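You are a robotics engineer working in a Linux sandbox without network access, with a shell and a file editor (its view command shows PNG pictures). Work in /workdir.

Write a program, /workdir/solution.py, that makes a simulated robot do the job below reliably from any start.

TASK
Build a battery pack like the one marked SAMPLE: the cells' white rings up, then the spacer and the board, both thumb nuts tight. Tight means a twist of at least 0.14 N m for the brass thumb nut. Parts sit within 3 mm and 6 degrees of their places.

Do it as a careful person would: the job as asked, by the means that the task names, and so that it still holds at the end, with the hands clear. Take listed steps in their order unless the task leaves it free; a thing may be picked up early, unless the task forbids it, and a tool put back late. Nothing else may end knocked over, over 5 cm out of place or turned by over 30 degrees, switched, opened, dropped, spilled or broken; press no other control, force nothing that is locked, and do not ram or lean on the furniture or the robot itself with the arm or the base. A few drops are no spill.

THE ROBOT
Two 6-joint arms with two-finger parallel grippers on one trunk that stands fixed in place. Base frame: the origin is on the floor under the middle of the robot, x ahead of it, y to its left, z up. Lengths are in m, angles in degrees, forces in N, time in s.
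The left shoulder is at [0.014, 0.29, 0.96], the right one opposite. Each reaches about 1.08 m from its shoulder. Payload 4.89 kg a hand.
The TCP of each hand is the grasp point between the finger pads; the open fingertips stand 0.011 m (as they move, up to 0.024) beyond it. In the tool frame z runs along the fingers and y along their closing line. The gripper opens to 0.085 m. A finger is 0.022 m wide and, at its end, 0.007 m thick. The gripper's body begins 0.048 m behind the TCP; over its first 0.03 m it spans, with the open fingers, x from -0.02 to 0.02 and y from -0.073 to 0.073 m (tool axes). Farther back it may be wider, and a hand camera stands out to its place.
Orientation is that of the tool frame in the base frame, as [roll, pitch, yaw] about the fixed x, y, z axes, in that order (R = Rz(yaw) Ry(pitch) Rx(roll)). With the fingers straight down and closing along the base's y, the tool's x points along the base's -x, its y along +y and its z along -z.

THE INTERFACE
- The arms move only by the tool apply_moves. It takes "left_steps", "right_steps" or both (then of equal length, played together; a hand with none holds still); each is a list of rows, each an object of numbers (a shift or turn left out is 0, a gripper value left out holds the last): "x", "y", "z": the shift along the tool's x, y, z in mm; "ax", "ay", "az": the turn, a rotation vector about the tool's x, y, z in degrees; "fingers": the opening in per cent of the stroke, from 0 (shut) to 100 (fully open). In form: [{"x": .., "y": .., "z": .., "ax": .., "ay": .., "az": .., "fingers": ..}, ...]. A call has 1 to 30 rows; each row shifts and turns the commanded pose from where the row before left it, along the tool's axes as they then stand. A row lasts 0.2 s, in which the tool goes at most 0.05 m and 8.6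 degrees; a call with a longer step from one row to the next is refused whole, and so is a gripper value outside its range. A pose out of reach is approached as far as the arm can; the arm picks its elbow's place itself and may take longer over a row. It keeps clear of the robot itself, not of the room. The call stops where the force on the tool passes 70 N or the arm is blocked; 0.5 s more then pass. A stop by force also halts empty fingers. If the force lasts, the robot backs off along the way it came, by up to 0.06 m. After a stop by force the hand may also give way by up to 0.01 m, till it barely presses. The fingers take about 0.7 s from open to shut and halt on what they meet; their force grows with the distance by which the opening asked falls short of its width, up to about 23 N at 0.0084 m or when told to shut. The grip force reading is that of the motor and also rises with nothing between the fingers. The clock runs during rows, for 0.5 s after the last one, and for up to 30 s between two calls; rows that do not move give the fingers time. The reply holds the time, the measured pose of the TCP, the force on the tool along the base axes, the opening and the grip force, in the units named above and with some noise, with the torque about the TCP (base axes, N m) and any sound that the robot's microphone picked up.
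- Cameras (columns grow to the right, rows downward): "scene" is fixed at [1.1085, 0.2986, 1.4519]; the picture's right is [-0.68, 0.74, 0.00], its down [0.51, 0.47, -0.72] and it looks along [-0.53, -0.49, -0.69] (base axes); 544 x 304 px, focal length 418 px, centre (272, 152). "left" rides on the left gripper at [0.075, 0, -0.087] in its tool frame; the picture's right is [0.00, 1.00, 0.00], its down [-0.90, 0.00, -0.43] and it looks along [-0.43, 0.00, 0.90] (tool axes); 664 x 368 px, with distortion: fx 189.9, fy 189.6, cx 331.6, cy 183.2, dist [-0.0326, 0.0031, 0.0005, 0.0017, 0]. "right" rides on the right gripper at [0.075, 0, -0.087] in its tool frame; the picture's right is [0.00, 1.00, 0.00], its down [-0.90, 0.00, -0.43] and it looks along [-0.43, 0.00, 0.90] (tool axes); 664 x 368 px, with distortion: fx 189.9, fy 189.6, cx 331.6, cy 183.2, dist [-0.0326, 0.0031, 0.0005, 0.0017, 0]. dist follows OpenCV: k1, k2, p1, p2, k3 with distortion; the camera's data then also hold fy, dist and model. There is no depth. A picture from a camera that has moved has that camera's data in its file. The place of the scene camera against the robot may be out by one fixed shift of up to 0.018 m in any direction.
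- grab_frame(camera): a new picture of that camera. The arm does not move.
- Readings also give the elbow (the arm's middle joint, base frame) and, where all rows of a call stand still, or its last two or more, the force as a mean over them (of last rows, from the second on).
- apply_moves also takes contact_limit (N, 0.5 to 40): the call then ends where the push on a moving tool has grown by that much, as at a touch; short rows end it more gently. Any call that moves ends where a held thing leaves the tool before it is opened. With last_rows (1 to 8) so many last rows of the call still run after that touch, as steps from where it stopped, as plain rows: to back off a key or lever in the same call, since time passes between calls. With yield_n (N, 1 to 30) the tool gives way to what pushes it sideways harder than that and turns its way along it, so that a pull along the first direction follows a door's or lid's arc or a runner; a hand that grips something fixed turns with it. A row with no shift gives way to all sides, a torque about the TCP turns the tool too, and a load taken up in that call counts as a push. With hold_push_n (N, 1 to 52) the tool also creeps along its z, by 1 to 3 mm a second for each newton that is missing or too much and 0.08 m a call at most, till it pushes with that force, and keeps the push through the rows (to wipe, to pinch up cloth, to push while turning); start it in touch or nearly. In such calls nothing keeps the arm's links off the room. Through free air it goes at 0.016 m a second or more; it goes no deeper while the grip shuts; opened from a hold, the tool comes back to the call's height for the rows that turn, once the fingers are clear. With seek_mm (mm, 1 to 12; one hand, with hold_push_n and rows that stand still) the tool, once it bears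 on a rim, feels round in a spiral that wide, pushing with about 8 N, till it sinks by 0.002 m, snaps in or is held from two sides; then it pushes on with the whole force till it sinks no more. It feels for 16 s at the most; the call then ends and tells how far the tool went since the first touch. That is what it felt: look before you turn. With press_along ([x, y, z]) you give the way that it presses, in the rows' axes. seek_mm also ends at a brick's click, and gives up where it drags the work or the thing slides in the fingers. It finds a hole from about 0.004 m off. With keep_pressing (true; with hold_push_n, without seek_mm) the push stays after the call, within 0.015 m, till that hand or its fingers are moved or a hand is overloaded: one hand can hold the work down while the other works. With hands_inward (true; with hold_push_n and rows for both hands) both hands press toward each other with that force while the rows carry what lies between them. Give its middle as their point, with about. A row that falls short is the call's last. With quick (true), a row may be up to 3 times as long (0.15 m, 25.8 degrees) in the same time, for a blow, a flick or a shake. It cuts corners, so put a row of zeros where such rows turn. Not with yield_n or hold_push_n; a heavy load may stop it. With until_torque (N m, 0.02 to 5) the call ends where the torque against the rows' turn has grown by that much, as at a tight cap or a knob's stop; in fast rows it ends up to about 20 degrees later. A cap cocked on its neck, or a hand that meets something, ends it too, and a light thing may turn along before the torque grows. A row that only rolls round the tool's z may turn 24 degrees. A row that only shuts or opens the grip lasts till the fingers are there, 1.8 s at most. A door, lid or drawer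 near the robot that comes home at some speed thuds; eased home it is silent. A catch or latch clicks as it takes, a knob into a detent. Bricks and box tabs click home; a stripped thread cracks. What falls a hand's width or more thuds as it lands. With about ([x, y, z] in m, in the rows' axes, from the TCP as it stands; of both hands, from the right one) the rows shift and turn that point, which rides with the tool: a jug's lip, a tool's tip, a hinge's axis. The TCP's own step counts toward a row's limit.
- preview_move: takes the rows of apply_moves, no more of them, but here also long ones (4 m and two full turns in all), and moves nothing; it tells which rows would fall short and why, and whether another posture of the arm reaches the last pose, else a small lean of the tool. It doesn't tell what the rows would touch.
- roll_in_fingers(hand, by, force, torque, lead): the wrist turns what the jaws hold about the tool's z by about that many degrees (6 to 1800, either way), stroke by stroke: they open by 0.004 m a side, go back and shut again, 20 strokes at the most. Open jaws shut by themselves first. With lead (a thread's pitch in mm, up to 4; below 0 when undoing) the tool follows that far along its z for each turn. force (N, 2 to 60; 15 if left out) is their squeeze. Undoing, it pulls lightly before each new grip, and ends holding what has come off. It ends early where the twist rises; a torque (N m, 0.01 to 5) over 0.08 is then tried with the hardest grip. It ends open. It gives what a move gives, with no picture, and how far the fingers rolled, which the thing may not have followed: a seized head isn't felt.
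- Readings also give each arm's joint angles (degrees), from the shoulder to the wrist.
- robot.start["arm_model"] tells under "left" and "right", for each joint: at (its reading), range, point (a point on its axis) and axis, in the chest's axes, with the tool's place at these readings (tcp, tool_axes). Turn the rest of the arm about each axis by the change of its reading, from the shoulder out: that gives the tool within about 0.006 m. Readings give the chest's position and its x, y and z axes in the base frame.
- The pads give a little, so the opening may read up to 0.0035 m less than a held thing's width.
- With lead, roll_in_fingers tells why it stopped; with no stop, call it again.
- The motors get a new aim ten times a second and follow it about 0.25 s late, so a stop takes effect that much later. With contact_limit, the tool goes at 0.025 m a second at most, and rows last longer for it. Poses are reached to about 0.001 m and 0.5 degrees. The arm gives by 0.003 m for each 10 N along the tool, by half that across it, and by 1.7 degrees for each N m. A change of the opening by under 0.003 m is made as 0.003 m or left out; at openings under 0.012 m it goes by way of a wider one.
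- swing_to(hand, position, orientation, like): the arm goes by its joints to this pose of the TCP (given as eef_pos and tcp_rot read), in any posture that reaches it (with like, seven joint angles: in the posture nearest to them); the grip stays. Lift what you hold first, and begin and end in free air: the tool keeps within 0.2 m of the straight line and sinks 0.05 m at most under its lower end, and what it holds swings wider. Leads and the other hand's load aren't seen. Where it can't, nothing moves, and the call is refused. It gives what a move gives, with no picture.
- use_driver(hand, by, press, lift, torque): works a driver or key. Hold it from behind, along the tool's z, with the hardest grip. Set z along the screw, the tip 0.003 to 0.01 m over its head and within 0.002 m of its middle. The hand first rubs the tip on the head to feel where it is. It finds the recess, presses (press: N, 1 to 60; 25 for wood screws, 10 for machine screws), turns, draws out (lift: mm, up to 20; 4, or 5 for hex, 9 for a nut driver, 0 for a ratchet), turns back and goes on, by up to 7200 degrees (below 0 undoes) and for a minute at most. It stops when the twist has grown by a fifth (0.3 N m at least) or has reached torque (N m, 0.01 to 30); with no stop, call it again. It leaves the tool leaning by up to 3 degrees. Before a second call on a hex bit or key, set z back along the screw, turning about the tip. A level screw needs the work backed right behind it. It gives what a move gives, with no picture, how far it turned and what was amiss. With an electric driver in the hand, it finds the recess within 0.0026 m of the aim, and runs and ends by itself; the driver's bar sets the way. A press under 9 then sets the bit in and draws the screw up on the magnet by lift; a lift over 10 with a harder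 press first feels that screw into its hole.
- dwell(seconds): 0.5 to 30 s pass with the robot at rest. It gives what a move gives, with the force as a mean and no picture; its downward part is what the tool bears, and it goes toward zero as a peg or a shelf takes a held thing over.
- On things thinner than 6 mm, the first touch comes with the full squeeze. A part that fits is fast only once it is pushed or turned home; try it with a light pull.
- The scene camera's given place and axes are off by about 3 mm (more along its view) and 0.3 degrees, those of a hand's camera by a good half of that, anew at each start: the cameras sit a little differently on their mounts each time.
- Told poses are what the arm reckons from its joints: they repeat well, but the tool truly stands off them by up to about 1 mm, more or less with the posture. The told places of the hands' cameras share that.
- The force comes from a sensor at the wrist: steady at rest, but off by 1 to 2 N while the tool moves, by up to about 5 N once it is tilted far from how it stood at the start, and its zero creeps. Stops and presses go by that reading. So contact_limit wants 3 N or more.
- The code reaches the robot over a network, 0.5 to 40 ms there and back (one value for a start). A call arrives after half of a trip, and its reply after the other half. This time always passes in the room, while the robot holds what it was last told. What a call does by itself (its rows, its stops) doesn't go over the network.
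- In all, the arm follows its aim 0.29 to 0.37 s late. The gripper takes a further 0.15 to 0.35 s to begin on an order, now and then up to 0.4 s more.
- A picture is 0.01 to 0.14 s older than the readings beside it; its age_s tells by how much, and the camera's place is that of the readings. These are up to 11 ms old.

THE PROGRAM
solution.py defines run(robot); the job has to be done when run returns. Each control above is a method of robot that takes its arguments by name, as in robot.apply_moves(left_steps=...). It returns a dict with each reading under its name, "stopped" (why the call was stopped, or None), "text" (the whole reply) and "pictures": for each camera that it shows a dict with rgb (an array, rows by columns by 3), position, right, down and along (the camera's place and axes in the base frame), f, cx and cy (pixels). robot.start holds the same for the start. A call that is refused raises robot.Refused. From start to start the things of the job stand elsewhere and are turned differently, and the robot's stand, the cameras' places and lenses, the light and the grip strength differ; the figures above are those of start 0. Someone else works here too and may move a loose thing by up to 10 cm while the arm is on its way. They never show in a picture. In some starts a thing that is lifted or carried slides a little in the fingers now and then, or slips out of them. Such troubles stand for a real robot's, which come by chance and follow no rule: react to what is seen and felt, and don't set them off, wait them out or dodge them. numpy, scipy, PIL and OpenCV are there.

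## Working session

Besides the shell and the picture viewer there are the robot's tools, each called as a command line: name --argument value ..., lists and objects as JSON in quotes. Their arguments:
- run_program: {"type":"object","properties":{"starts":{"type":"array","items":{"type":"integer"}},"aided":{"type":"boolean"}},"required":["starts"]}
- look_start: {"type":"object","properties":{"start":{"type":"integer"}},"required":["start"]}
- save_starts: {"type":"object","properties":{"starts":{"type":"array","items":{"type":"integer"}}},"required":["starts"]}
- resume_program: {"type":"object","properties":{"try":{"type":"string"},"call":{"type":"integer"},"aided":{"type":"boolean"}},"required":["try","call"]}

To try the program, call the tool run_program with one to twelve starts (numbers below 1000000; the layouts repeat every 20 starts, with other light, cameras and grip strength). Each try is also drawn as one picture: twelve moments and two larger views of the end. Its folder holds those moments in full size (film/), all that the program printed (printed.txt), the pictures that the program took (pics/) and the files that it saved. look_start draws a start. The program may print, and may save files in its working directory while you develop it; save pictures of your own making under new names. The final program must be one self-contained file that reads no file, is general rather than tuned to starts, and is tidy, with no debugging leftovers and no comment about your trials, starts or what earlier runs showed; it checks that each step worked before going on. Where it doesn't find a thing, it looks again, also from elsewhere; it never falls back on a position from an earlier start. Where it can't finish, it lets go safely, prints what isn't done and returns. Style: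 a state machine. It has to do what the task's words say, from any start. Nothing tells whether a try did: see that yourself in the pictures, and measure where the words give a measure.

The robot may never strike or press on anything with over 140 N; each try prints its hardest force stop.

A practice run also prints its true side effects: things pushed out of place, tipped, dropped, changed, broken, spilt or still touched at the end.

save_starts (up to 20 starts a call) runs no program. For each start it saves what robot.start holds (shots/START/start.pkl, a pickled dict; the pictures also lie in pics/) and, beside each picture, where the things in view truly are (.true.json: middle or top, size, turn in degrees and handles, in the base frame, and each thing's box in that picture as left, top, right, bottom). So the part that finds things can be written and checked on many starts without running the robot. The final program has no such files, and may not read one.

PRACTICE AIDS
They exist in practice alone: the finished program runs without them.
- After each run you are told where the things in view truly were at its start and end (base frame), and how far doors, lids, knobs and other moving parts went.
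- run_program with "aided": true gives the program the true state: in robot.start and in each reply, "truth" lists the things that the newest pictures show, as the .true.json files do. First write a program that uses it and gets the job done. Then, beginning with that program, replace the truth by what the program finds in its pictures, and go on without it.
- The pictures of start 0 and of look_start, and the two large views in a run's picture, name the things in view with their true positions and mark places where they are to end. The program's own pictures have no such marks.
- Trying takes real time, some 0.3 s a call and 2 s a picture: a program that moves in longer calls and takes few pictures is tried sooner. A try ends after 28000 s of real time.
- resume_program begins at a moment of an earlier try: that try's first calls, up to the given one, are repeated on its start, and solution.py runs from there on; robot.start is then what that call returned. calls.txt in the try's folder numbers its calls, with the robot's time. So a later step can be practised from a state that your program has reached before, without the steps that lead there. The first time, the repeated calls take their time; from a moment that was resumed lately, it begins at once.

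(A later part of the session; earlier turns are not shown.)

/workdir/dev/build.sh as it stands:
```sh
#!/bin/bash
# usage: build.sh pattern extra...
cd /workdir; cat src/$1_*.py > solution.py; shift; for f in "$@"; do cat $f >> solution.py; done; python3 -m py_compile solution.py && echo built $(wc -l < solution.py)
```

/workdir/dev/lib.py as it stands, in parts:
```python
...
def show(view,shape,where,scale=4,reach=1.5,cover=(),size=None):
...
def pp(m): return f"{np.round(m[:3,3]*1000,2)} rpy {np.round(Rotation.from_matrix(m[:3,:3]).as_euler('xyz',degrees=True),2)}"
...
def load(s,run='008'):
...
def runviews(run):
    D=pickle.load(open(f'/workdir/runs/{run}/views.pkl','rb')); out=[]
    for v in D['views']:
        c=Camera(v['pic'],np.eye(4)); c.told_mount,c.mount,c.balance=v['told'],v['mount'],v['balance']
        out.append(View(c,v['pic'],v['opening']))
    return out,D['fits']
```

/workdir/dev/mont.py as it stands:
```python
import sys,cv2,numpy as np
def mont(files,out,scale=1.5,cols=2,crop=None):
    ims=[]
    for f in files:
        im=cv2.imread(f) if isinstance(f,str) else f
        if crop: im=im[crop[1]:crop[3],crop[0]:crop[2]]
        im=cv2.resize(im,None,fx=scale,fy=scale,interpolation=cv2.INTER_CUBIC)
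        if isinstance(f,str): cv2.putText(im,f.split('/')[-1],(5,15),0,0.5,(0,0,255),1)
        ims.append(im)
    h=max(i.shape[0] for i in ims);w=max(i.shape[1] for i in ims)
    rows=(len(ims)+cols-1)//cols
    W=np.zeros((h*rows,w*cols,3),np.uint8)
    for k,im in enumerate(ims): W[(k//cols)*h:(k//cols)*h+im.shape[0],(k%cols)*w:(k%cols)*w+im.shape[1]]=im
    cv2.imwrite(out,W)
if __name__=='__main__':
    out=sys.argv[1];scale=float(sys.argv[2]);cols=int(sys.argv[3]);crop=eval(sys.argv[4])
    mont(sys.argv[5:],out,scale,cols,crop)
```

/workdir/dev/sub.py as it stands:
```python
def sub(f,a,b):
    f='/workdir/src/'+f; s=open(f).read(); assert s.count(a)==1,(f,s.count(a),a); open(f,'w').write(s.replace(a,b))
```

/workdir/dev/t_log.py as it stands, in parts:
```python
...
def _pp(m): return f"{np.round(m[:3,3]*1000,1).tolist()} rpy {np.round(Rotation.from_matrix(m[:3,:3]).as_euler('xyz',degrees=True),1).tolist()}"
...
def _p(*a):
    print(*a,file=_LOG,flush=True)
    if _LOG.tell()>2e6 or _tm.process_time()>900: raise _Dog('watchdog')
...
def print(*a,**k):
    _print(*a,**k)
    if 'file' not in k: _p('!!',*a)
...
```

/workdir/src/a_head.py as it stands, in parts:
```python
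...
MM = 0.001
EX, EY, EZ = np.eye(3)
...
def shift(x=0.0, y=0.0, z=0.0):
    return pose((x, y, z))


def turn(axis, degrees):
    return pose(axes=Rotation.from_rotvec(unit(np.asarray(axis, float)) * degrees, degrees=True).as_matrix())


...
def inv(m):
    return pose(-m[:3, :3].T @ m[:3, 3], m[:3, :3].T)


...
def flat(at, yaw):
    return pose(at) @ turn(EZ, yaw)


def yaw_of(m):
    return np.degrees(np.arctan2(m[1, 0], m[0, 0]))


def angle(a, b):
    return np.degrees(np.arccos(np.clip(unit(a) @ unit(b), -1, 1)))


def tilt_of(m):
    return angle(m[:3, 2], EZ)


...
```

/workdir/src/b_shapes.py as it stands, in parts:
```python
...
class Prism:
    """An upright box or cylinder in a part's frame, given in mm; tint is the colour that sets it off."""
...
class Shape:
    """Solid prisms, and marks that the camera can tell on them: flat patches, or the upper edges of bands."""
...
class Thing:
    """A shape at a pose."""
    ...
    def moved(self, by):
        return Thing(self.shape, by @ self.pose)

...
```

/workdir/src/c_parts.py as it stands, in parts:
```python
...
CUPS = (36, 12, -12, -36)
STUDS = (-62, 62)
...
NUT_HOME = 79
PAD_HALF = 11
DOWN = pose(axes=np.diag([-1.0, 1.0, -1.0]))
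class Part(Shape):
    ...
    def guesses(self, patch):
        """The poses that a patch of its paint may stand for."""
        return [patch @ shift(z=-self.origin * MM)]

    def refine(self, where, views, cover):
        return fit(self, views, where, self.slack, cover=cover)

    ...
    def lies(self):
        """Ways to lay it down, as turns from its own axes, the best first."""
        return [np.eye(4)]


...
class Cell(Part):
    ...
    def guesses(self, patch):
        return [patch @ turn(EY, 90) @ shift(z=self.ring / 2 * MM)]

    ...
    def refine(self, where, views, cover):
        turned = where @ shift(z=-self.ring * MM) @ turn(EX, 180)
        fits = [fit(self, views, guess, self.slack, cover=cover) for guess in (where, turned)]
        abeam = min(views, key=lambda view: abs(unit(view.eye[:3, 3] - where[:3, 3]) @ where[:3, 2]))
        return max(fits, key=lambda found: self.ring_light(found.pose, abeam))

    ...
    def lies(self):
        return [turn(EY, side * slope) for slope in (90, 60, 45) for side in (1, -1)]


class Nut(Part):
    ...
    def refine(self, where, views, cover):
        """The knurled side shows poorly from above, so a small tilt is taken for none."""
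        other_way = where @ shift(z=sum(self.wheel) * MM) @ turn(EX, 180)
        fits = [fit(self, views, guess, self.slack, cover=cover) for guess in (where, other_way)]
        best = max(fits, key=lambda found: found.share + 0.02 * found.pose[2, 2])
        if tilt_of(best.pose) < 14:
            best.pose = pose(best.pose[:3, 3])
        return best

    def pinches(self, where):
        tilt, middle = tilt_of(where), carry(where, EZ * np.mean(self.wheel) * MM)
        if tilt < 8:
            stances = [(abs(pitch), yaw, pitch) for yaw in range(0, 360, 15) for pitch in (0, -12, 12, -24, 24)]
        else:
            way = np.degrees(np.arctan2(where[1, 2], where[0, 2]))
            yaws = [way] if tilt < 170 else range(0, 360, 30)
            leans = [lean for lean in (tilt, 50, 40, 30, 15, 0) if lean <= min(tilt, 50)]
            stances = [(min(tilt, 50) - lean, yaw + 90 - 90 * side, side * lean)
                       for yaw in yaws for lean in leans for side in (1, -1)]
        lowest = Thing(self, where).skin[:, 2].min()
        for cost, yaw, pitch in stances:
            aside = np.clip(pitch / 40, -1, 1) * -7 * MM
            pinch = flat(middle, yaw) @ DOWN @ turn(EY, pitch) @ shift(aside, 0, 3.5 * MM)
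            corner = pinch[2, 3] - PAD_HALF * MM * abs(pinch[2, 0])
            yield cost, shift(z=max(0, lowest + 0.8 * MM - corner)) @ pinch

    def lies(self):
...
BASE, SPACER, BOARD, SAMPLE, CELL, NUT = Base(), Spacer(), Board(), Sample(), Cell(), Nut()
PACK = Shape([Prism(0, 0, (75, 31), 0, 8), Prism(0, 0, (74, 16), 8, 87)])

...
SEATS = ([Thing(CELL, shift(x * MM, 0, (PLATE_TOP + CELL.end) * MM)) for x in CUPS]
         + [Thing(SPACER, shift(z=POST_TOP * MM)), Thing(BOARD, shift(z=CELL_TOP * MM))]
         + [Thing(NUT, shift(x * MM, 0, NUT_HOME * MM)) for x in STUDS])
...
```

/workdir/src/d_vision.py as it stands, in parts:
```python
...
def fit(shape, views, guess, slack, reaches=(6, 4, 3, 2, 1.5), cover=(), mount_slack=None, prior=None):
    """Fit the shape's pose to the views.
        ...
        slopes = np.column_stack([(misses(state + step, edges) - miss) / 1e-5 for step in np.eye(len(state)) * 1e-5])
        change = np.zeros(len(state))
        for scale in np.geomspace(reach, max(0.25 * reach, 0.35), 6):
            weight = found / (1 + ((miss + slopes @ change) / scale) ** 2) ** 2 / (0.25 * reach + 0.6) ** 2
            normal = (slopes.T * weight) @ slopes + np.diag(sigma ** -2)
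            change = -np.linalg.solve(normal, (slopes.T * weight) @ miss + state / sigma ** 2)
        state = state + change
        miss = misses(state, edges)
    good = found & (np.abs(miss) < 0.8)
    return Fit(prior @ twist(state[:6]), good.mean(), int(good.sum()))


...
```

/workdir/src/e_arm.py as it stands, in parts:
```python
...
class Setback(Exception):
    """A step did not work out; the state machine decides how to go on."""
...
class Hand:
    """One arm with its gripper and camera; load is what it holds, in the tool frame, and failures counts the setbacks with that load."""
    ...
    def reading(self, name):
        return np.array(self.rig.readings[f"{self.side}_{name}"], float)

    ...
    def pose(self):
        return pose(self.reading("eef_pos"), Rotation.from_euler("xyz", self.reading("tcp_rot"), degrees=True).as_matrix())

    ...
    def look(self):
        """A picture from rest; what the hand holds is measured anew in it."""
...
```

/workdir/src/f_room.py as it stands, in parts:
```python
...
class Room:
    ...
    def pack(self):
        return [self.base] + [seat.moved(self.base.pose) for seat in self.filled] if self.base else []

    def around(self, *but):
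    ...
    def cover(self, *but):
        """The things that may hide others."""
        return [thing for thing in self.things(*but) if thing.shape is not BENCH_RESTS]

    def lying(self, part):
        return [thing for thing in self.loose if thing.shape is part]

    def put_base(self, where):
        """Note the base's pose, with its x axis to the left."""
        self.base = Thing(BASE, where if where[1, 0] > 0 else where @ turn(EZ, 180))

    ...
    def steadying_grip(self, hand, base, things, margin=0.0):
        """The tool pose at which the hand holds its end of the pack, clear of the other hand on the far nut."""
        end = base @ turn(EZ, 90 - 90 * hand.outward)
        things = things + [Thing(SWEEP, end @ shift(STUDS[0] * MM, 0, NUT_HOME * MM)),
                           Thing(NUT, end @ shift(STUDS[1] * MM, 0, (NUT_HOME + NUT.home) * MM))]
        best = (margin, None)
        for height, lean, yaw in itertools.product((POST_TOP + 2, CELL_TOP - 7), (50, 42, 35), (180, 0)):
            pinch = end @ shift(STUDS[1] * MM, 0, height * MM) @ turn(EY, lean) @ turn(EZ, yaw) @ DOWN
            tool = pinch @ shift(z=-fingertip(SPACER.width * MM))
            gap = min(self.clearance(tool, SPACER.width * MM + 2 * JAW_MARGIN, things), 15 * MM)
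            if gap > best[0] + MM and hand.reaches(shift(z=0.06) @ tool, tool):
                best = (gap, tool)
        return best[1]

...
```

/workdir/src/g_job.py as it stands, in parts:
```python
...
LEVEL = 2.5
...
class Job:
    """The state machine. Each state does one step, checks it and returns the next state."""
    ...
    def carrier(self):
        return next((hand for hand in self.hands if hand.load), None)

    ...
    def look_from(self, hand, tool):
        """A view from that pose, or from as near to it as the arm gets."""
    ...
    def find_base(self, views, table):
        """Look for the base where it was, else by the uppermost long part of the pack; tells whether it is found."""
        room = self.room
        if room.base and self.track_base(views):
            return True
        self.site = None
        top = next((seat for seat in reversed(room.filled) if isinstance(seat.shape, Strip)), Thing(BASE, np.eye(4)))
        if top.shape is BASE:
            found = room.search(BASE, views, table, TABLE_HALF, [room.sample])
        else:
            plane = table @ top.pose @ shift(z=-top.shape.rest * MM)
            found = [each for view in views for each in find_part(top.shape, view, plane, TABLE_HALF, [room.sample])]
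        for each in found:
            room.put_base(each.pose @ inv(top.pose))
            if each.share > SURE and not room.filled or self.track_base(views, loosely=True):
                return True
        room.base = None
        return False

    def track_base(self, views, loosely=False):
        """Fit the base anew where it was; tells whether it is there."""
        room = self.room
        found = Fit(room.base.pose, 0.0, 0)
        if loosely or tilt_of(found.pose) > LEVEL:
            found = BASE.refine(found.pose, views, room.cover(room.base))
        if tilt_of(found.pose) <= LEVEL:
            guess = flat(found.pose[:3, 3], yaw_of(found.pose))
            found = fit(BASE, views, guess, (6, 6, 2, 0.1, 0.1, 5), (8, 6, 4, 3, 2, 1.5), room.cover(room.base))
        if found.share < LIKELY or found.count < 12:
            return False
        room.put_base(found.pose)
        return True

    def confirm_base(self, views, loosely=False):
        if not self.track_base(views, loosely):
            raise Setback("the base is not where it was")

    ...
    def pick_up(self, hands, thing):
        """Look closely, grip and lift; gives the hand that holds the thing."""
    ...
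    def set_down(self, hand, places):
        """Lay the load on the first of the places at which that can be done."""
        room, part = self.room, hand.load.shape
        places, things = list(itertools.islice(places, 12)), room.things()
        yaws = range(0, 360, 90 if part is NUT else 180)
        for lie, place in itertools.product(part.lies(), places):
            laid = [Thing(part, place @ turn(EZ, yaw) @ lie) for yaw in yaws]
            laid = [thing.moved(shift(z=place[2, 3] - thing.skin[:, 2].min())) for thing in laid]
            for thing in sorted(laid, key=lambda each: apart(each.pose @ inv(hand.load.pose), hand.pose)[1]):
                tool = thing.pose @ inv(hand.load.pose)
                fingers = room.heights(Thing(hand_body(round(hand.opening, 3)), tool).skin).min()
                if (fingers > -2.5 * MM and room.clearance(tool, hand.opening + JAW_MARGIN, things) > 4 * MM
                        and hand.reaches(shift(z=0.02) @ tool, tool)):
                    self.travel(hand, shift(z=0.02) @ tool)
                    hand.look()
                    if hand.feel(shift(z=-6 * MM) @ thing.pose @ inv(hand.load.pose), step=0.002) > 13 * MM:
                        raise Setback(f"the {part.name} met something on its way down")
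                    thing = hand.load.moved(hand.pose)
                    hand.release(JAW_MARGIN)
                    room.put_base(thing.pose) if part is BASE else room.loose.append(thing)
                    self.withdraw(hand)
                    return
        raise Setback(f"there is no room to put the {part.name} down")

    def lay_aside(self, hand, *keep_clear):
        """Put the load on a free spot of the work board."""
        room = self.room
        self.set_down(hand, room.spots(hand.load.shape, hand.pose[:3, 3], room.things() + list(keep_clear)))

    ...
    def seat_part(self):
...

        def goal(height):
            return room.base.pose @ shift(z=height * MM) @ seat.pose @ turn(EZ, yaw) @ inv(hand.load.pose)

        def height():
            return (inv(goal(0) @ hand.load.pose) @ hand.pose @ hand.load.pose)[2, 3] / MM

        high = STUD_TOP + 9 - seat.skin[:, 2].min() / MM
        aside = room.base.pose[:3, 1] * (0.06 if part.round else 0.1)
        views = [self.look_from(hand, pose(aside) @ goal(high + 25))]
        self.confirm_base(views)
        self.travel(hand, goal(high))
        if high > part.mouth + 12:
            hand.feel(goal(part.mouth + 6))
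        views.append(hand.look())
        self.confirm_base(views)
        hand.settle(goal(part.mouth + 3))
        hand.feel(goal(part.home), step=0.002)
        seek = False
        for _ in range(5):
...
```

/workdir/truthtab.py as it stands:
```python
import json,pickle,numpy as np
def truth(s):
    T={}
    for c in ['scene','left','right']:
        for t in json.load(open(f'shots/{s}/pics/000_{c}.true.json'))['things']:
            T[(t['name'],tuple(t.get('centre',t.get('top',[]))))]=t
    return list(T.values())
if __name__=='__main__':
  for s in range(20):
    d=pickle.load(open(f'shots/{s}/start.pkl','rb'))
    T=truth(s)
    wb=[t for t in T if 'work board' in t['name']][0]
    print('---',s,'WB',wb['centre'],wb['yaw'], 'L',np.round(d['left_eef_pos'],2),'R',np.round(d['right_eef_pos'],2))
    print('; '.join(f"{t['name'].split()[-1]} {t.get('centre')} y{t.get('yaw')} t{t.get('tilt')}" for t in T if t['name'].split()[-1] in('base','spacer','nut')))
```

View /workdir/v/a6.png

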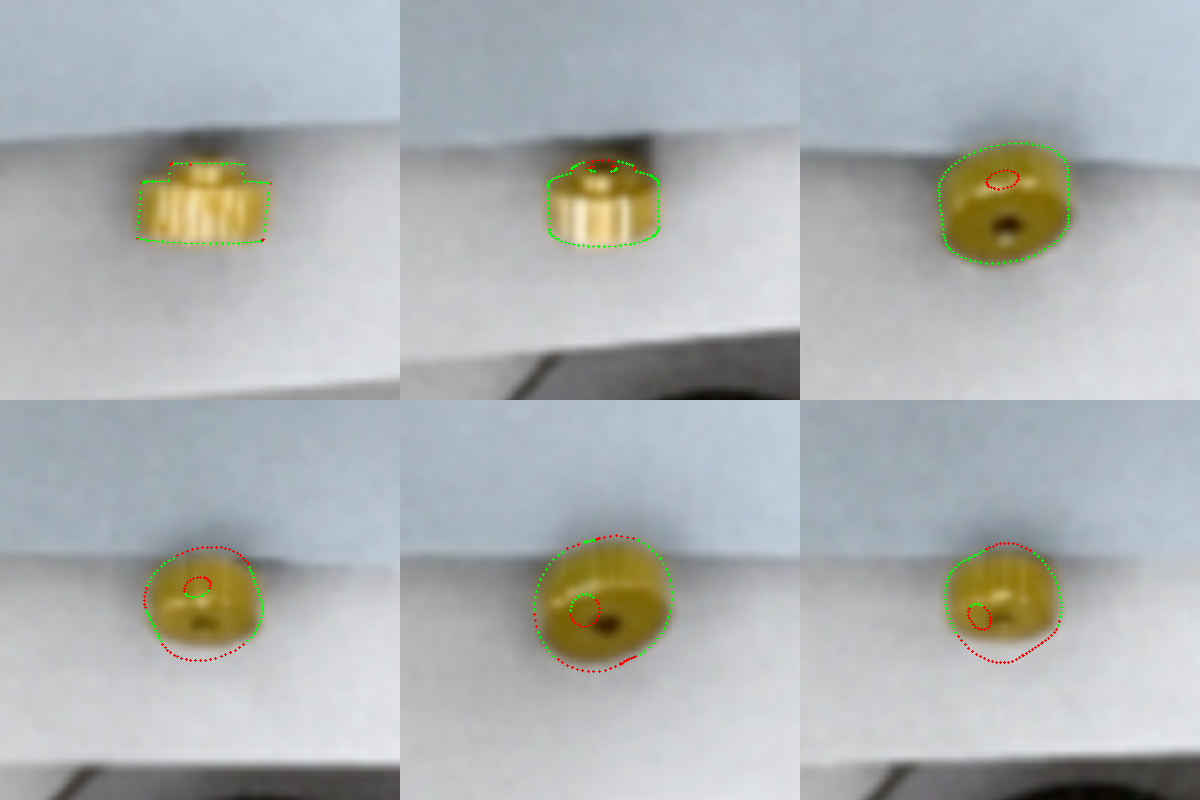

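```bash
cd /workdir && ls runs/016_start9 runs/016_start9/film | head -40; sed -n 355,372p runs/016_start9/calls.txt | cut -c1-260; python3 - <<'E'
from truthtab import truth
for s in range(20):
    print(s,[( [round(x*1000) for x in t['centre']], [round(x*1000) for x in t['size']]) for t in truth(s) if 'nut' in t['name']])
E
```

```text
runs/016_start9:
calls.txt
film
film.png
log.txt
pics
printed.txt
solution.py
views.pkl

runs/016_start9/film:
00_0s.png
01_42s.png
02_67s.png
03_104s.png
04_130s.png
05_184s.png
06_230s.png
07_318s.png
08_396s.png
09_546s.png
10_650s.png
11_758s.png
355 542.9 s grab_frame
356 546.3 s apply_moves
357 550.4 s apply_moves
358 551.2 s apply_moves
359 552.1 s apply_moves
360 553.0 s apply_moves
361 553.8 s apply_moves
362 557.1 s apply_moves
363 558.5 s apply_moves
364 560.0 s apply_moves
365 561.0 s apply_moves
366 562.7 s apply_moves
367 563.5 s apply_moves
368 569.3 s apply_moves
369 570.3 s apply_moves
370 570.4 s grab_frame
371 572.7 s apply_moves
372 575.0 s apply_moves
0 [([701, -63, 754], [22, 21, 12]), ([654, -168, 754], [22, 21, 12])]
1 [([623, 32, 754], [22, 21, 12]), ([512, 178, 746], [22, 21, 12])]
2 [([606, -8, 754], [22, 21, 12]), ([616, -334, 754], [22, 21, 12])]
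3 [([680, 317, 746], [22, 21, 12]), ([617, 118, 746], [22, 21, 12])]
4 [([732, 122, 754], [22, 21, 12]), ([511, 8, 746], [22, 21, 12])]
5 [([567, 325, 746], [22, 21, 12]), ([458, -94, 746], [22, 21, 12])]
6 [([526, 285, 746], [22, 21, 12]), ([495, -136, 754], [22, 21, 12])]
7 [([691, 223, 746], [22, 21, 12]), ([504, 11, 746], [22, 21, 12])]
8 [([521, 70, 754], [22, 21, 12]), ([522, 16, 754], [22, 21, 12])]
9 [([576, 60, 750], [22, 21, 12]), ([588, -321, 754], [22, 21, 12])]
10 [([567, 149, 754], [22, 21, 12]), ([524, -58, 748], [22, 21, 12])]
11 [([622, 96, 754], [22, 21, 12]), ([649, 31, 754], [22, 21, 12])]
12 [([738, 3, 746], [22, 21, 12]), ([455, -280, 746], [22, 21, 12])]
13 [([564, 141, 754], [22, 21, 12]), ([593, 75, 754], [22, 21, 12])]
14 [([651, 44, 754], [22, 21, 12]), ([554, -34, 746], [22, 21, 12])]
15 [([657, 250, 746], [22, 21, 12]), ([558, -303, 746], [22, 21, 12])]
16 [([498, -6, 754], [22, 21, 12]), ([466, -165, 746], [22, 21, 12])]
17 [([642, 31, 754], [22, 21, 12]), ([651, -221, 754], [22, 21, 12])]
18 [([435, 161, 754], [22, 21, 12]), ([417, -211, 746], [22, 21, 12])]
19 [([547, 332, 754], [22, 21, 12]), ([543, 54, 754], [22, 21, 12])]
```

```bash
cd /workdir && ls runs/016_start9/pics | head -5; cat runs/016_start9/printed.txt | head; python3 -c "
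import cv2
im=cv2.imread('runs/016_start9/film/09_546s.png'); print(im.shape)"; cat dev/o9.py; cat dev/o12.py; ls dev
```

```text
000_left.json
000_left.png
000_right.json
000_right.png
000_scene.json
Setback in fetch_part: the left hand has missed the nut
Setback in fetch_part: no hand can get at the nut
Setback in fetch_part: no hand can get at the nut
Setback in fetch_part: no hand can get at the nut
Setback in fetch_part: the nut is not where it was
Setback in fetch_part: no hand can get at the nut
Setback in fetch_part: the nut is not where it was
Setback in fetch_part: no hand can get at the nut
Not done. Still to be put in: nut. Nuts not tight: 2.
(400, 640, 3)
import glob,pickle,types
exec(''.join(open(f).read() for f in sorted(glob.glob('/workdir/src/[a-g]_*.py'))))
d=pickle.load(open('/workdir/shots/14/start.pkl','rb'))
rig=Rig(types.SimpleNamespace(start=d)); room=Room(flat((.703,-.018,.748),0)); room.sample=Thing(PACK,flat((.778,.182,.748),90))
base=flat((.746,-.0147,.7465),89.5)
for hand in rig.hands:
  end=base@turn(EZ,90-90*hand.outward)
  T={'sample':room.sample,'sweep':Thing(SWEEP,end@shift(-.062,0,.079)),'nut':Thing(NUT,end@shift(.062,0,.084))}
  for high,lean,yaw in itertools.product((50,64),(58,50,42,35),(180,0)):
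    tool=end@shift(.062,0,high*MM)@turn(EY,lean)@turn(EZ,yaw)@DOWN@shift(z=-fingertip(.03))
    print(hand.side,high,lean,yaw,{k:round(room.clearance(tool,.054,[t])*1e3) for k,t in T.items()},hand.reaches(shift(z=.06)@tool,tool))
# offline: site choice on true layouts
import glob,pickle,types,time,sys,os
exec(''.join(open(f).read() for f in sorted(glob.glob('/workdir/src/[a-g]_*.py'))))
os.chdir('/workdir'); sys.path.insert(0,'.')
from truthtab import truth
for s in range(20):
    d=pickle.load(open(f'/workdir/shots/{s}/start.pkl','rb')); T={}
    for t in truth(s): T.setdefault(t['name'].split()[-1] if 'work board' not in t['name'] else 'wb',[]).append(t)
    rig=Rig(types.SimpleNamespace(start=d)); w=T['wb'][0]; room=Room(flat([*w['centre'][:2],.748],w['yaw']+90))
    room.sample=Thing(PACK,room.bench@flat((.075,.2,0),90))
    for n,p,z in(('cell',CELL,0),('spacer',SPACER,-.0115),('board',BOARD,-.004),('nut',NUT,0)):
        for t in T.get(n,[]):
            m=flat(np.array(t['centre'])+(0,0,z),t['yaw'])
            room.loose.append(Thing(p,flat(t['centre'],w['yaw']+90)@turn(EY,90) if p is CELL else m))
    t0=time.time(); site=room.site(rig.hands,room.loose)
    print(s,len(room.loose),None if site is None else (np.round((inv(room.bench)@site)[:2,3]*1e3).tolist(),round(yaw_of(inv(room.bench)@site))),round(time.time()-t0,1))
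ba.py
build.sh
camchk.py
col.py
geo.py
lg.sh
lib.py
m_all.py
m_cell.py
m_common.py
m_nut.py
m_res.py
mini.py
mont.py
o10.py
o11.py
o12.py
o2.py
o3.py
o4.py
o5.py
o6.py
o7.py
o8.py
o9.py
ortho.py
shapefit.py
sub.py
t_bench.py
t_collect.py
t_fine.py
t_log.py
t_noroll.py
v1.py
vw.py
```

View /workdir/runs/016_start9/film/09_546s.png

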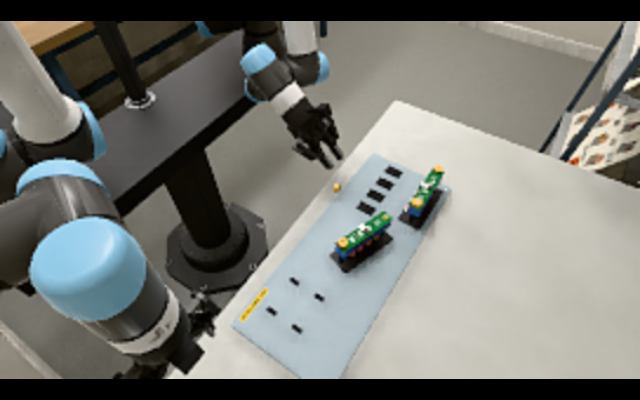

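```bash
cd /workdir && cat > dev/o13.py <<'E'
exec(open('/workdir/dev/lib.py').read())
V,F=runviews('016_start9'); ims=[]
for n in (67,68,71,72):
    for f in F:
        if f[0]=='nut' and f[1]==[n] and f[2]>0.75 and f[4][0,3]>0.65:
            print(n,round(f[2],2),f[3],pp(f[4])); ims.append(show(V[n],NUT,f[4],5,size=(400,400)))
mont(ims[:9],'v/a6.png',1,3)
E
python3 dev/o13.py; sed -n 217,236p runs/016_start9/log.txt | cut -c1-200
```

```text
67 0.75 52 [ 735.16 -194.82  747.03] rpy [-7.95 -4.41 43.63]
67 0.76 42 [ 736.   -195.32  749.27] rpy [179.77  89.79 -46.44]
67 0.79 42 [ 735.85 -194.98  749.39] rpy [1.3000e-01 8.8930e+01 1.3371e+02]
67 0.78 42 [ 733.81 -192.83  749.41] rpy [-179.86   89.03  133.7 ]
68 0.86 43 [740.3  -87.12 749.42] rpy [-2.22 -7.6  -1.53]
68 0.86 42 [740.35 -87.05 749.85] rpy [ -3.59 -13.49  -1.23]
68 0.82 45 [739.62 -87.14 752.28] rpy [-177.92  -17.52   -1.52]
71 0.76 55 [ 735.07 -194.71  746.87] rpy [-9.32 -1.53 43.45]
71 0.77 55 [ 735.19 -194.56  747.21] rpy [-17.4   -6.91  44.73]
71 0.77 54 [ 734.68 -193.95  749.43] rpy [153.83  -3.43  44.06]
72 0.86 43 [741.56 -86.36 748.06] rpy [-7.47 -5.68 43.69]
72 0.91 41 [741.55 -86.37 748.4 ] rpy [-10.38  -7.92  44.05]
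72 0.86 44 [740.81 -86.18 751.27] rpy [167.75 -10.53  44.54]
== recover t=558.5 cpu=36 call=363
== survey t=563.5 cpu=36 call=367
  look #67 left
  look #68 right
  search sample views [67, 68] [([713, -63, 747], 0.98), ([785, 129, 748], 0.96)]
  base False [715.8, -64.2, 748.5] rpy [-0.0, 0.0, 69.6] d [0.0, 0.0, 0.0, 0.0, 0.0, 0.0] share 0.67/144
  base True [716.1, -64.9, 745.5] rpy [-7.8, 1.4, 69.2] d [0.3, -7.5, 0.4, -12.1, 0.6, 0.7] share 0.96/287
  search nut views [67, 68] [([739, -88, 753], 0.86), ([577, 56, 757], 0.85), ([732, -188, 758], 0.79), ([588, -321, 758], 0.68), ([587, -268, 758], 0.67), ([586, -288, 758], 0.66)]
== choose_site t=576.0 cpu=44 call=374
  look #69 right
  look #70 right
  base True [715.9, -64.2, 748.7] rpy [0.0, -0.0, 69.5] d [0.5, -0.0, 3.2, 7.8, -1.5, 0.2] share 0.95/141
  examine base [715.9, -64.2, 748.7] rpy [0.0, -0.0, 69.5] moved [-0.2, 0.7, 3.2] shares [0.61, 0.59, 0.96, 0.95]
== fetch_part t=589.9 cpu=45 call=380
!! Setback in fetch_part: no hand can get at the nut
== recover t=589.9 cpu=47 call=380
== survey t=594.1 cpu=47 call=382
  look #71 left
  look #72 right
  search sample views [71, 72] [([713, -63, 747], 0.97), ([781, 126, 747], 0.96)]
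```

View /workdir/v/a6.png

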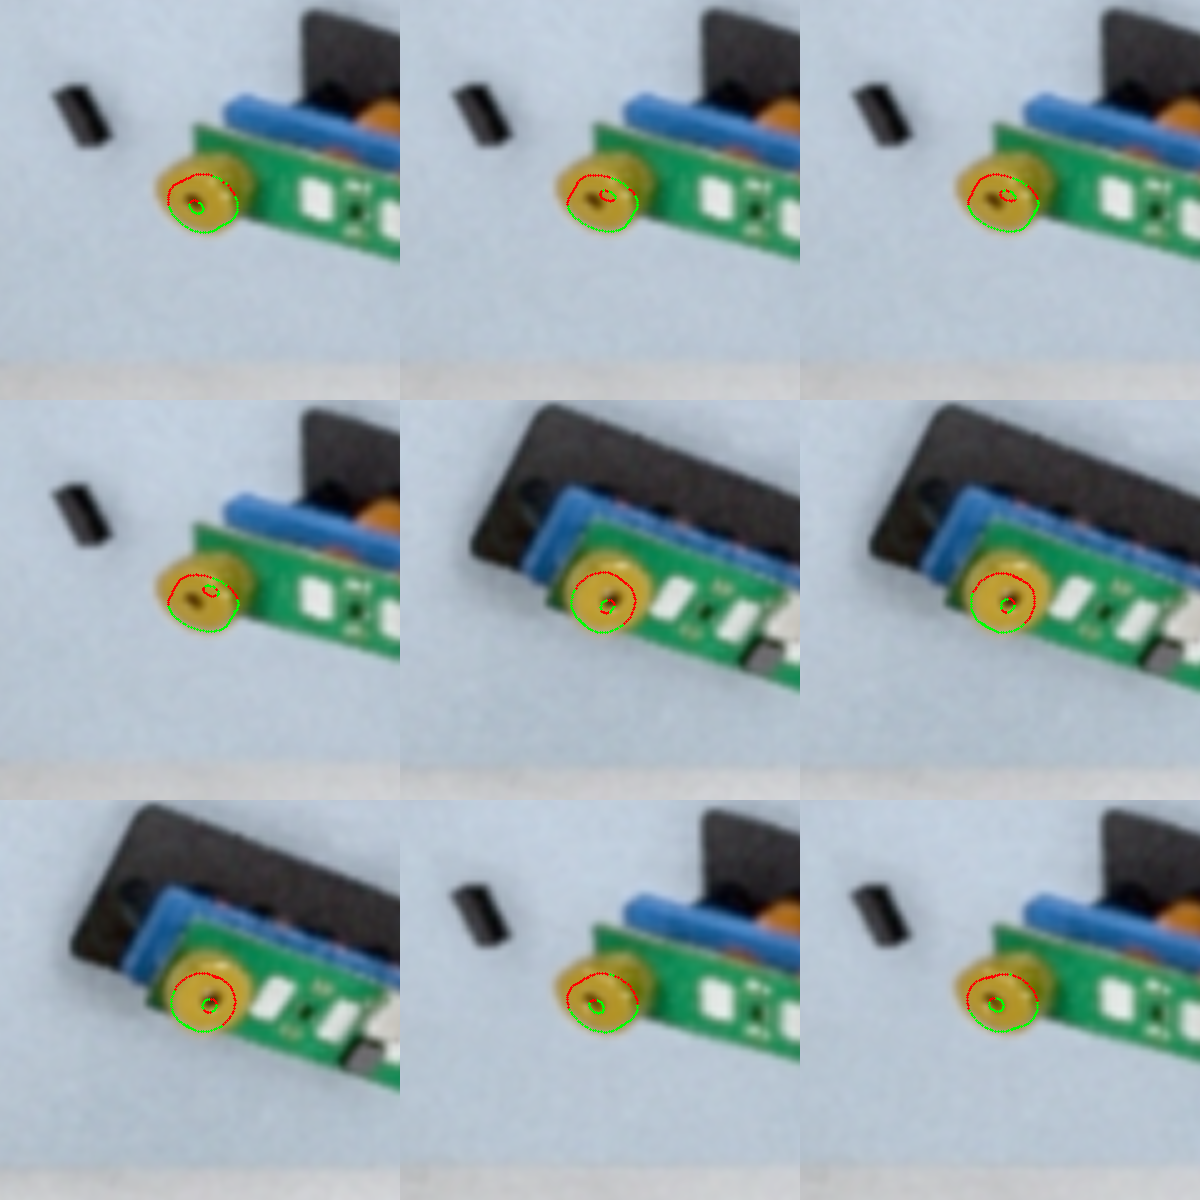

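```bash
cd /workdir && cat > dev/o13.py <<'E'
exec(open('/workdir/dev/lib.py').read())
V,F=runviews('016_start9'); ims=[]
base=flat((.7158,-.0642,.7485),69.6); cover=[s.moved(base) for s in SEATS[:7]]
for f in F:
    if f[0]=='base' and 67 in f[1]:
        print(f[1],round(f[2],2),f[3],pp(f[4]))
        for n in f[1]: ims.append(show(V[n],BASE,f[4],3.5,cover=cover,size=(600,400)))
mont(ims[:4],'v/a6.png',1,2)
E
python3 dev/o13.py; grep -h "base False" runs/01[56]*/log.txt | cut -c1-150
```

```text
[67, 68] 0.67 144 [715.52 -63.82 748.05] rpy [-0.000e+00 -1.000e-02  6.949e+01]
[67, 68] 0.96 287 [716.05 -64.91 745.54] rpy [-7.82  1.44 69.21]
  base False [747.2, -122.1, 746.9] rpy [0.0, -0.0, 73.7] d [0.0, 0.0, 0.0, 0.0, 0.0, 0.0] share 0.67/143
  base False [684.2, -22.9, 747.0] rpy [-0.0, -0.0, 91.2] d [0.0, 0.0, 0.0, 0.0, 0.0, 0.0] share 0.64/14
  base False [683.0, -23.2, 747.8] rpy [0.0, -0.0, 91.8] d [0.0, 0.0, 0.0, 0.0, 0.0, 0.0] share 1.00/19
  base False [748.0, -15.7, 747.3] rpy [-0.0, 0.0, 89.7] d [0.0, 0.0, 0.0, 0.0, 0.0, 0.0] share 1.00/19
  base False [745.0, -15.4, 747.8] rpy [-0.0, -0.0, 89.8] d [0.0, 0.0, 0.0, 0.0, 0.0, 0.0] share 1.00/20
  base False [745.7, -15.3, 748.3] rpy [0.0, -0.0, 90.4] d [0.0, 0.0, 0.0, 0.0, 0.0, 0.0] share 1.00/19
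  base False [678.8, 71.7, 747.3] rpy [-0.0, 0.0, 90.4] d [0.0, 0.0, 0.0, 0.0, 0.0, 0.0] share 1.00/8
  base False [715.8, -64.2, 748.5] rpy [-0.0, 0.0, 69.6] d [0.0, 0.0, 0.0, 0.0, 0.0, 0.0] share 0.67/144
  base False [715.9, -64.2, 748.7] rpy [0.0, -0.0, 69.5] d [0.0, 0.0, 0.0, 0.0, 0.0, 0.0] share 0.67/143
```

View /workdir/v/a6.png

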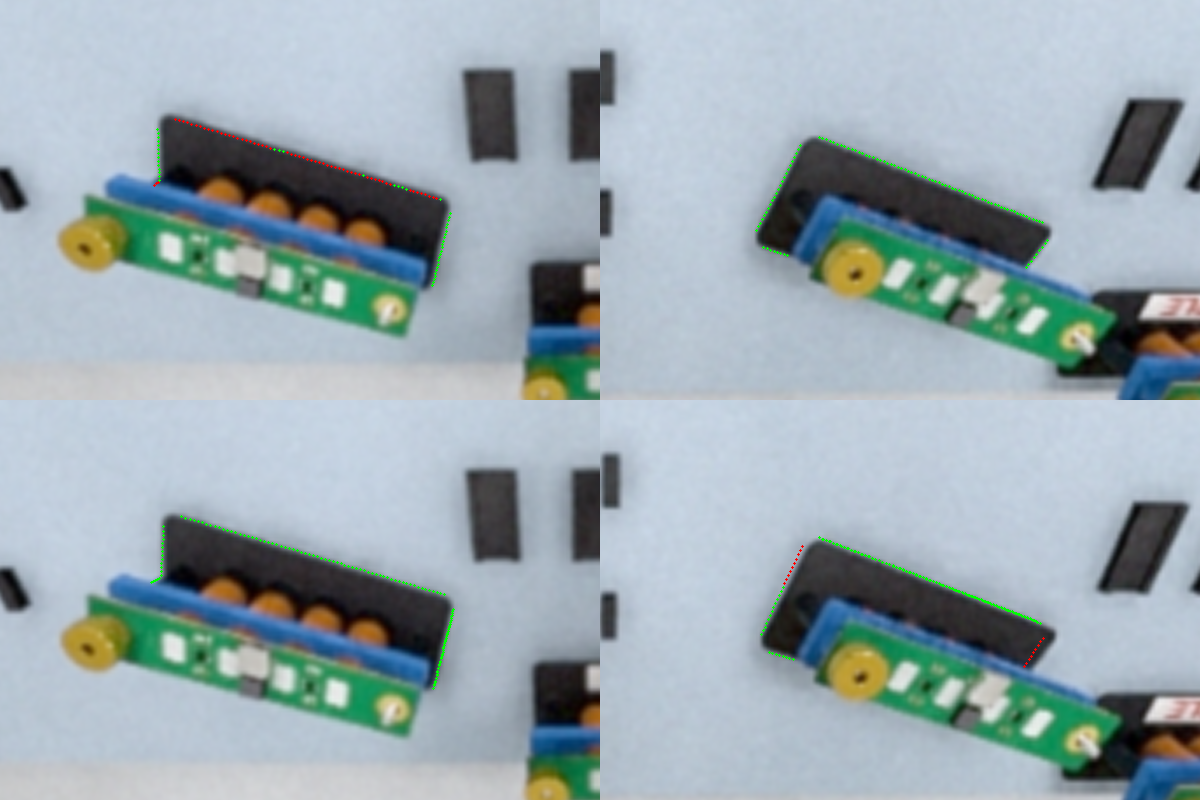

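```bash
cd /workdir && cp -r src src_016 && cat > /tmp/e1.py <<'E'
import sys; sys.path.insert(0,'/workdir/dev')
from sub import sub
sub('d_vision.py',"good = found & (np.abs(miss) < 0.8)","good = found & (np.abs(miss) < 0.8 * len({view.camera for view in views}))")
sub('c_parts.py','''        fits = [fit(self, views, guess, self.slack, cover=cover) for guess in (where, other_way)]
        best = max(fits, key=lambda found: found.share + 0.02 * found.pose[2, 2])
''','''        fits = [fit(self, views, guess, self.slack, cover=cover) for guess in (where, other_way)]
        if max(found.share for found in fits) < 0.92:
            fits += [fit(self, views, guess, self.slack, (9, 6, 4, 3, 2, 1.5), cover)
                     for guess in self.guesses(pose(where[:3, 3] + self.origin * MM * EZ))]
        best = max(fits, key=lambda found: found.share + 0.02 * found.pose[2, 2])
''')
sub('c_parts.py','''PACK = Shape(''','''NUT_TRAVEL = Shape([Prism(0, 0, 13, -6, 8 + NUT.home)])
PACK = Shape(''')
sub('f_room.py','''        return [self.base] + [seat.moved(self.base.pose) for seat in self.filled] if self.base else []
''','''        """The base and what sits on it; a nut may be anywhere on its thread."""
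        if self.base is None:
            return []
        return [self.base] + [Thing(NUT_TRAVEL if seat.shape is NUT else seat.shape, self.base.pose @ seat.pose)
                              for seat in self.filled]
''')
sub('f_room.py',"Thing(NUT, end @ shift(STUDS[1] * MM, 0, (NUT_HOME + NUT.home) * MM))]","Thing(NUT, end @ shift(STUDS[1] * MM, 0, (NUT_HOME + NUT.home) * MM))]")
sub('g_job.py','''        if loosely or tilt_of(found.pose) > LEVEL:
            found = BASE.refine(found.pose, views, room.cover(room.base))
        if tilt_of(found.pose) <= LEVEL:
''','''        if loosely or tilt_of(found.pose) > LEVEL:
            slack = (10, 10, 4, 0.1, 0.1, 8) if len(room.filled) > len(CUPS) else BASE.slack
            found = fit(BASE, views, found.pose, slack, cover=room.cover(room.base))
        if tilt_of(found.pose) <= LEVEL:
''')
sub('g_job.py','''            room.put_base(each.pose @ inv(top.pose))
''','''            where = each.pose @ inv(top.pose)
            room.put_base(where if top.shape is BASE else flat(where[:3, 3], yaw_of(where)))
''')
sub('g_job.py','''        aside = room.base.pose[:3, 1] * (0.06 if part.round else 0.1)
        views = [self.look_from(hand, pose(aside) @ goal(high + 25))]
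        self.confirm_base(views)
''','''        views = []
        for aside in (0.06, 0.12, -0.06) if part.round else (0.1, 0.14):
            views.append(self.look_from(hand, pose(aside * room.base.pose[:3, 1]) @ goal(high + 25)))
            if self.track_base(views):
                break
        else:
            raise Setback("the base is not where it was")
''')
sub('g_job.py','''        for lie, place in itertools.product(part.lies(), places):
''','''        as_held = DOWN @ pose(axes=hand.load.pose[:3, :3])
        for lie, place in itertools.product(part.lies() + [as_held], places):
''')
E
python3 /tmp/e1.py
cat > dev/t_nut9.py <<'E'

# ======== dev: only the nuts
def _only(j):
    if not hasattr(j,'nn'): j.nn=0
    j.nn+=1
    if j.nn>3: return None
    h=j.carrier()
    if h:
        _p('held',_pp(h.load.pose), angle(h.load.pose[:3,2],-EZ)); j.lay_aside(h); return j.decide
    t=max(j.room.lying(NUT),key=lambda t:tilt_of(t.pose))
    j.pick_up((j.left,j.right),t); return j.decide
Job.decide=_only
_t0=Hand.take
def _t1(h,t):
    _p('  before take',_pp(h.pose),h.opening,'nut in tool',_pp(inv(h.pose)@t.pose)); h.look()
    try: _t0(h,t)
    finally:
        _p('  after take',h.opening,h.reading('ft_force'),h.rig.readings['text'][:200].replace('\n',' | ')); l=h.load; h.load=None; h.look(); h.load=l
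Hand.take=_t1
E
dev/build.sh '[a-g]' dev/t_log.py dev/t_nut9.py
```

```text
built 1756
```

run_program --starts '[9]' --aided true

```text
start 9: the program ran to its end; ended at 177 s after 96 calls; force stops 0; side effects: none; picture: runs/017_start9/film.png
truly, at the start (base frame, m): pack base middle [0.716, -0.064, 0.79], turned -110.0 degrees; pack cell middle [0.675, 0.191, 0.761], turned 88.0 degrees; pack cell middle [0.674, 0.141, 0.761], turned 88.0 degrees; pack cell middle [0.673, 0.091, 0.761], turned 88.0 degrees; pack cell middle [0.671, 0.041, 0.761], turned 88.0 degrees; cell spacer middle [0.632, -0.259, 0.769], turned -92.0 degrees; protection board middle [0.697, -0.261, 0.762], turned -92.0 degrees; brass thumb nut middle [0.576, 0.06, 0.75], turned -94.0 degrees; brass thumb nut middle [0.588, -0.321, 0.754], turned 121.0 degrees; sample battery pack middle [0.784, 0.126, 0.79], turned -92.0 degrees; pack work board middle [0.703, -0.071, 0.749], turned -92.0 degrees
truly, at the end (base frame, m): pack base middle [0.716, -0.064, 0.79], turned -110.0 degrees; pack cell middle [0.676, 0.191, 0.761], turned 88.0 degrees; pack cell middle [0.674, 0.141, 0.761], turned 88.0 degrees; pack cell middle [0.673, 0.091, 0.761], turned 88.0 degrees; pack cell middle [0.671, 0.041, 0.761], turned 88.0 degrees; cell spacer middle [0.633, -0.259, 0.769], turned -92.0 degrees; protection board middle [0.697, -0.261, 0.762], turned -92.0 degrees; brass thumb nut middle [0.614, -0.019, 0.754], turned -65.0 degrees; brass thumb nut middle [0.588, -0.321, 0.754], turned 121.0 degrees; pack work board middle [0.703, -0.071, 0.749], turned -92.0 degrees; sample battery pack middle [0.784, 0.126, 0.79], turned -92.0 degrees; blue work t-shirt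 middle [0.951, -0.576, 0.784], its own corners (two of the hem, then the upper outer ends) [[0.943, -0.483, 0.743], [0.97, -0.587, 0.742], [0.822, -0.496, 0.752], [1.01, -0.507, 0.741]], the middle of its top edge [0.919, -0.686, 0.745], 12% lying open
Setback in _only: the left hand has missed the nut
```

```bash
cd /workdir && cut -c1-250 runs/017_start9/log.txt | sed -n 18,90p
```

```text
  look #10 right
  look #11 right
  look #12 right
  cal [697.2, -261.7, 758.8] rpy [0.6, -0.0, 88.3] 0.99 [0.5, 1.2, 3.2, -0.0, 0.1, 0.1]
  look #13 left
  look #14 left
  search nut views [13, 14] [([573, 60, 750], 0.87)]
  examine nut [573.4, 59.6, 748.6] rpy [2.1, 88.3, 178.4] moved [1.0, -0.9, -1.3] shares [0.85, 0.54, 0.33, 0.55]
  feel left left [-0.6, 0.2, 0.8, -0.1, -0.3, 0.2] F [-0.1, 0.1, -0.3] 
  feel left left [0.2, 0.3, -0.2, -0.1, 0.1, 0.1] F [-0.5, 0.8, 0.2] 
  before take [551.6, 60.7, 763.0] rpy [180.0, -50.1, -3.8] 0.0328 nut in tool [3.0, -0.4, 25.9] rpy [179.9, -38.2, 179.9]
  look #15 left
  after take 0.0 [1.  0.5 2. ] time_s: 97.7 | left_eef_pos: [0.5516, 0.0607, 0.7633] | left_tcp_rot: [179.9, -50.2, -3.8] | left_ft_force: [1.0, 0.5, 2.0] | left_mean force: [-1.58, 1.25, 2.15] | left_wrist_torque: [-0.15, -0.09, -0.08] | left
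  look #16 left
!! Setback in _only: the left hand has missed the nut
== recover t=98.8 cpu=20 call=55
== survey t=103.8 cpu=20 call=59
  look #17 left
  look #18 right
  search sample views [17, 18] [([781, 126, 748], 0.97)]
  base True [714.9, -63.5, 747.5] rpy [-0.0, -0.0, 68.3] d [0.0, -3.4, -0.6, -1.1, 0.4, -1.5] share 0.95/464
  search spacer views [17, 18] [([632, -268, 749], 0.96)]
  search board views [17, 18] [([698, -262, 757], 1.0)]
  search cell views [17, 18] [([668, 42, 768], 1.0), ([673, 188, 767], 1.0), ([670, 141, 762], 0.94), ([669, 91, 762], 0.94)]
  search nut views [17, 18] [([580, 58, 752], 1.0), ([585, -321, 753], 0.95), ([587, -267, 758], 0.64), ([589, -289, 758], 0.62)]
  look #19 left
  look #20 left
  search nut views [19, 20] [([578, 59, 749], 1.0)]
  examine nut [578.2, 59.3, 748.8] rpy [-6.8, -47.7, 2.9] moved [-1.9, 1.6, -3.7] shares [1.0, 0.87, 0.96, 0.83]
  feel left left [-0.9, 0.3, 0.3, 0.1, -0.1, 0.1] F [-0.7, 0.4, 0.0] 
  feel left left [-0.4, 0.0, -0.2, 0.1, -0.1, 0.1] F [-0.5, 0.9, 0.2] 
  before take [557.4, 61.6, 764.5] rpy [180.0, 48.1, 173.6] 0.0331 nut in tool [-2.3, 0.0, 26.1] rpy [-179.9, -0.1, 173.8]
  look #21 left
  take left nut w=0.0215 held [-2.3, 0.0, 26.1] rpy [180.0, -0.1, 180.0] tool [557.4, 61.7, 764.6] rpy [180.0, 48.1, 173.6]
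  after take 0.0215 [-0.4  1.   0.3] time_s: 162.9 | left_eef_pos: [0.5574, 0.0617, 0.7646] | left_tcp_rot: [-180.0, 48.1, 173.6] | left_ft_force: [-0.4, 1.0, 0.3] | left_mean force: [-0.52, 0.87, 0.22] | left_wrist_torque: [-0.16, 0.05, -0.07] | le
  look #22 left
    inhand share 0.86/59
  look #23 left nut held [-2.0, 0.3, 26.4] rpy [180.0, 2.0, 180.0] d [-0.3, 0.3, -0.3, -0.0, -2.1, -0.0]
held [-2.0, 0.3, 26.4] rpy [180.0, 2.0, 180.0] 2.0474721388317287
    inhand share 1.00/69
  look #24 left nut held [-2.0, 0.4, 27.1] rpy [-180.0, -1.7, 180.0] d [-0.0, 0.1, -0.7, 0.0, 3.8, 0.0]
  feel left left [-0.8, -0.0, -6.1, -0.0, 0.6, -0.3] F [-0.1, 0.7, 1.0] STOP
```

```bash
cd /workdir && cat > /tmp/e1.py <<'E'
import sys; sys.path.insert(0,'/workdir/dev')
from sub import sub
sub('c_parts.py','''            aside = np.clip(pitch / 40, -1, 1) * -7 * MM
            pinch = flat(middle, yaw) @ DOWN @ turn(EY, pitch) @ shift(aside, 0, 3.5 * MM)
            corner = pinch[2, 3] - PAD_HALF * MM * abs(pinch[2, 0])
            yield cost, shift(z=max(0, lowest + 0.8 * MM - corner)) @ pinch
''','''            # Leaning pads slide up along their width till their lower corner is off the ground.
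            pinch = flat(middle, yaw) @ DOWN @ turn(EY, pitch) @ shift(z=3.5 * MM)
            slope = pinch[2, 0]
            short = max(0.0, lowest + 1.2 * MM - pinch[2, 3] + PAD_HALF * MM * abs(slope))
            aside = np.clip(short / slope, -7 * MM, 7 * MM) if pitch else 0.0
            yield cost, shift(z=short - aside * slope) @ pinch @ shift(aside)
''')
E
python3 /tmp/e1.py; sed -i 's/j.nn>3/j.nn>4/' dev/t_nut9.py; dev/build.sh '[a-g]' dev/t_log.py dev/t_nut9.py
```

```text
built 1758
```

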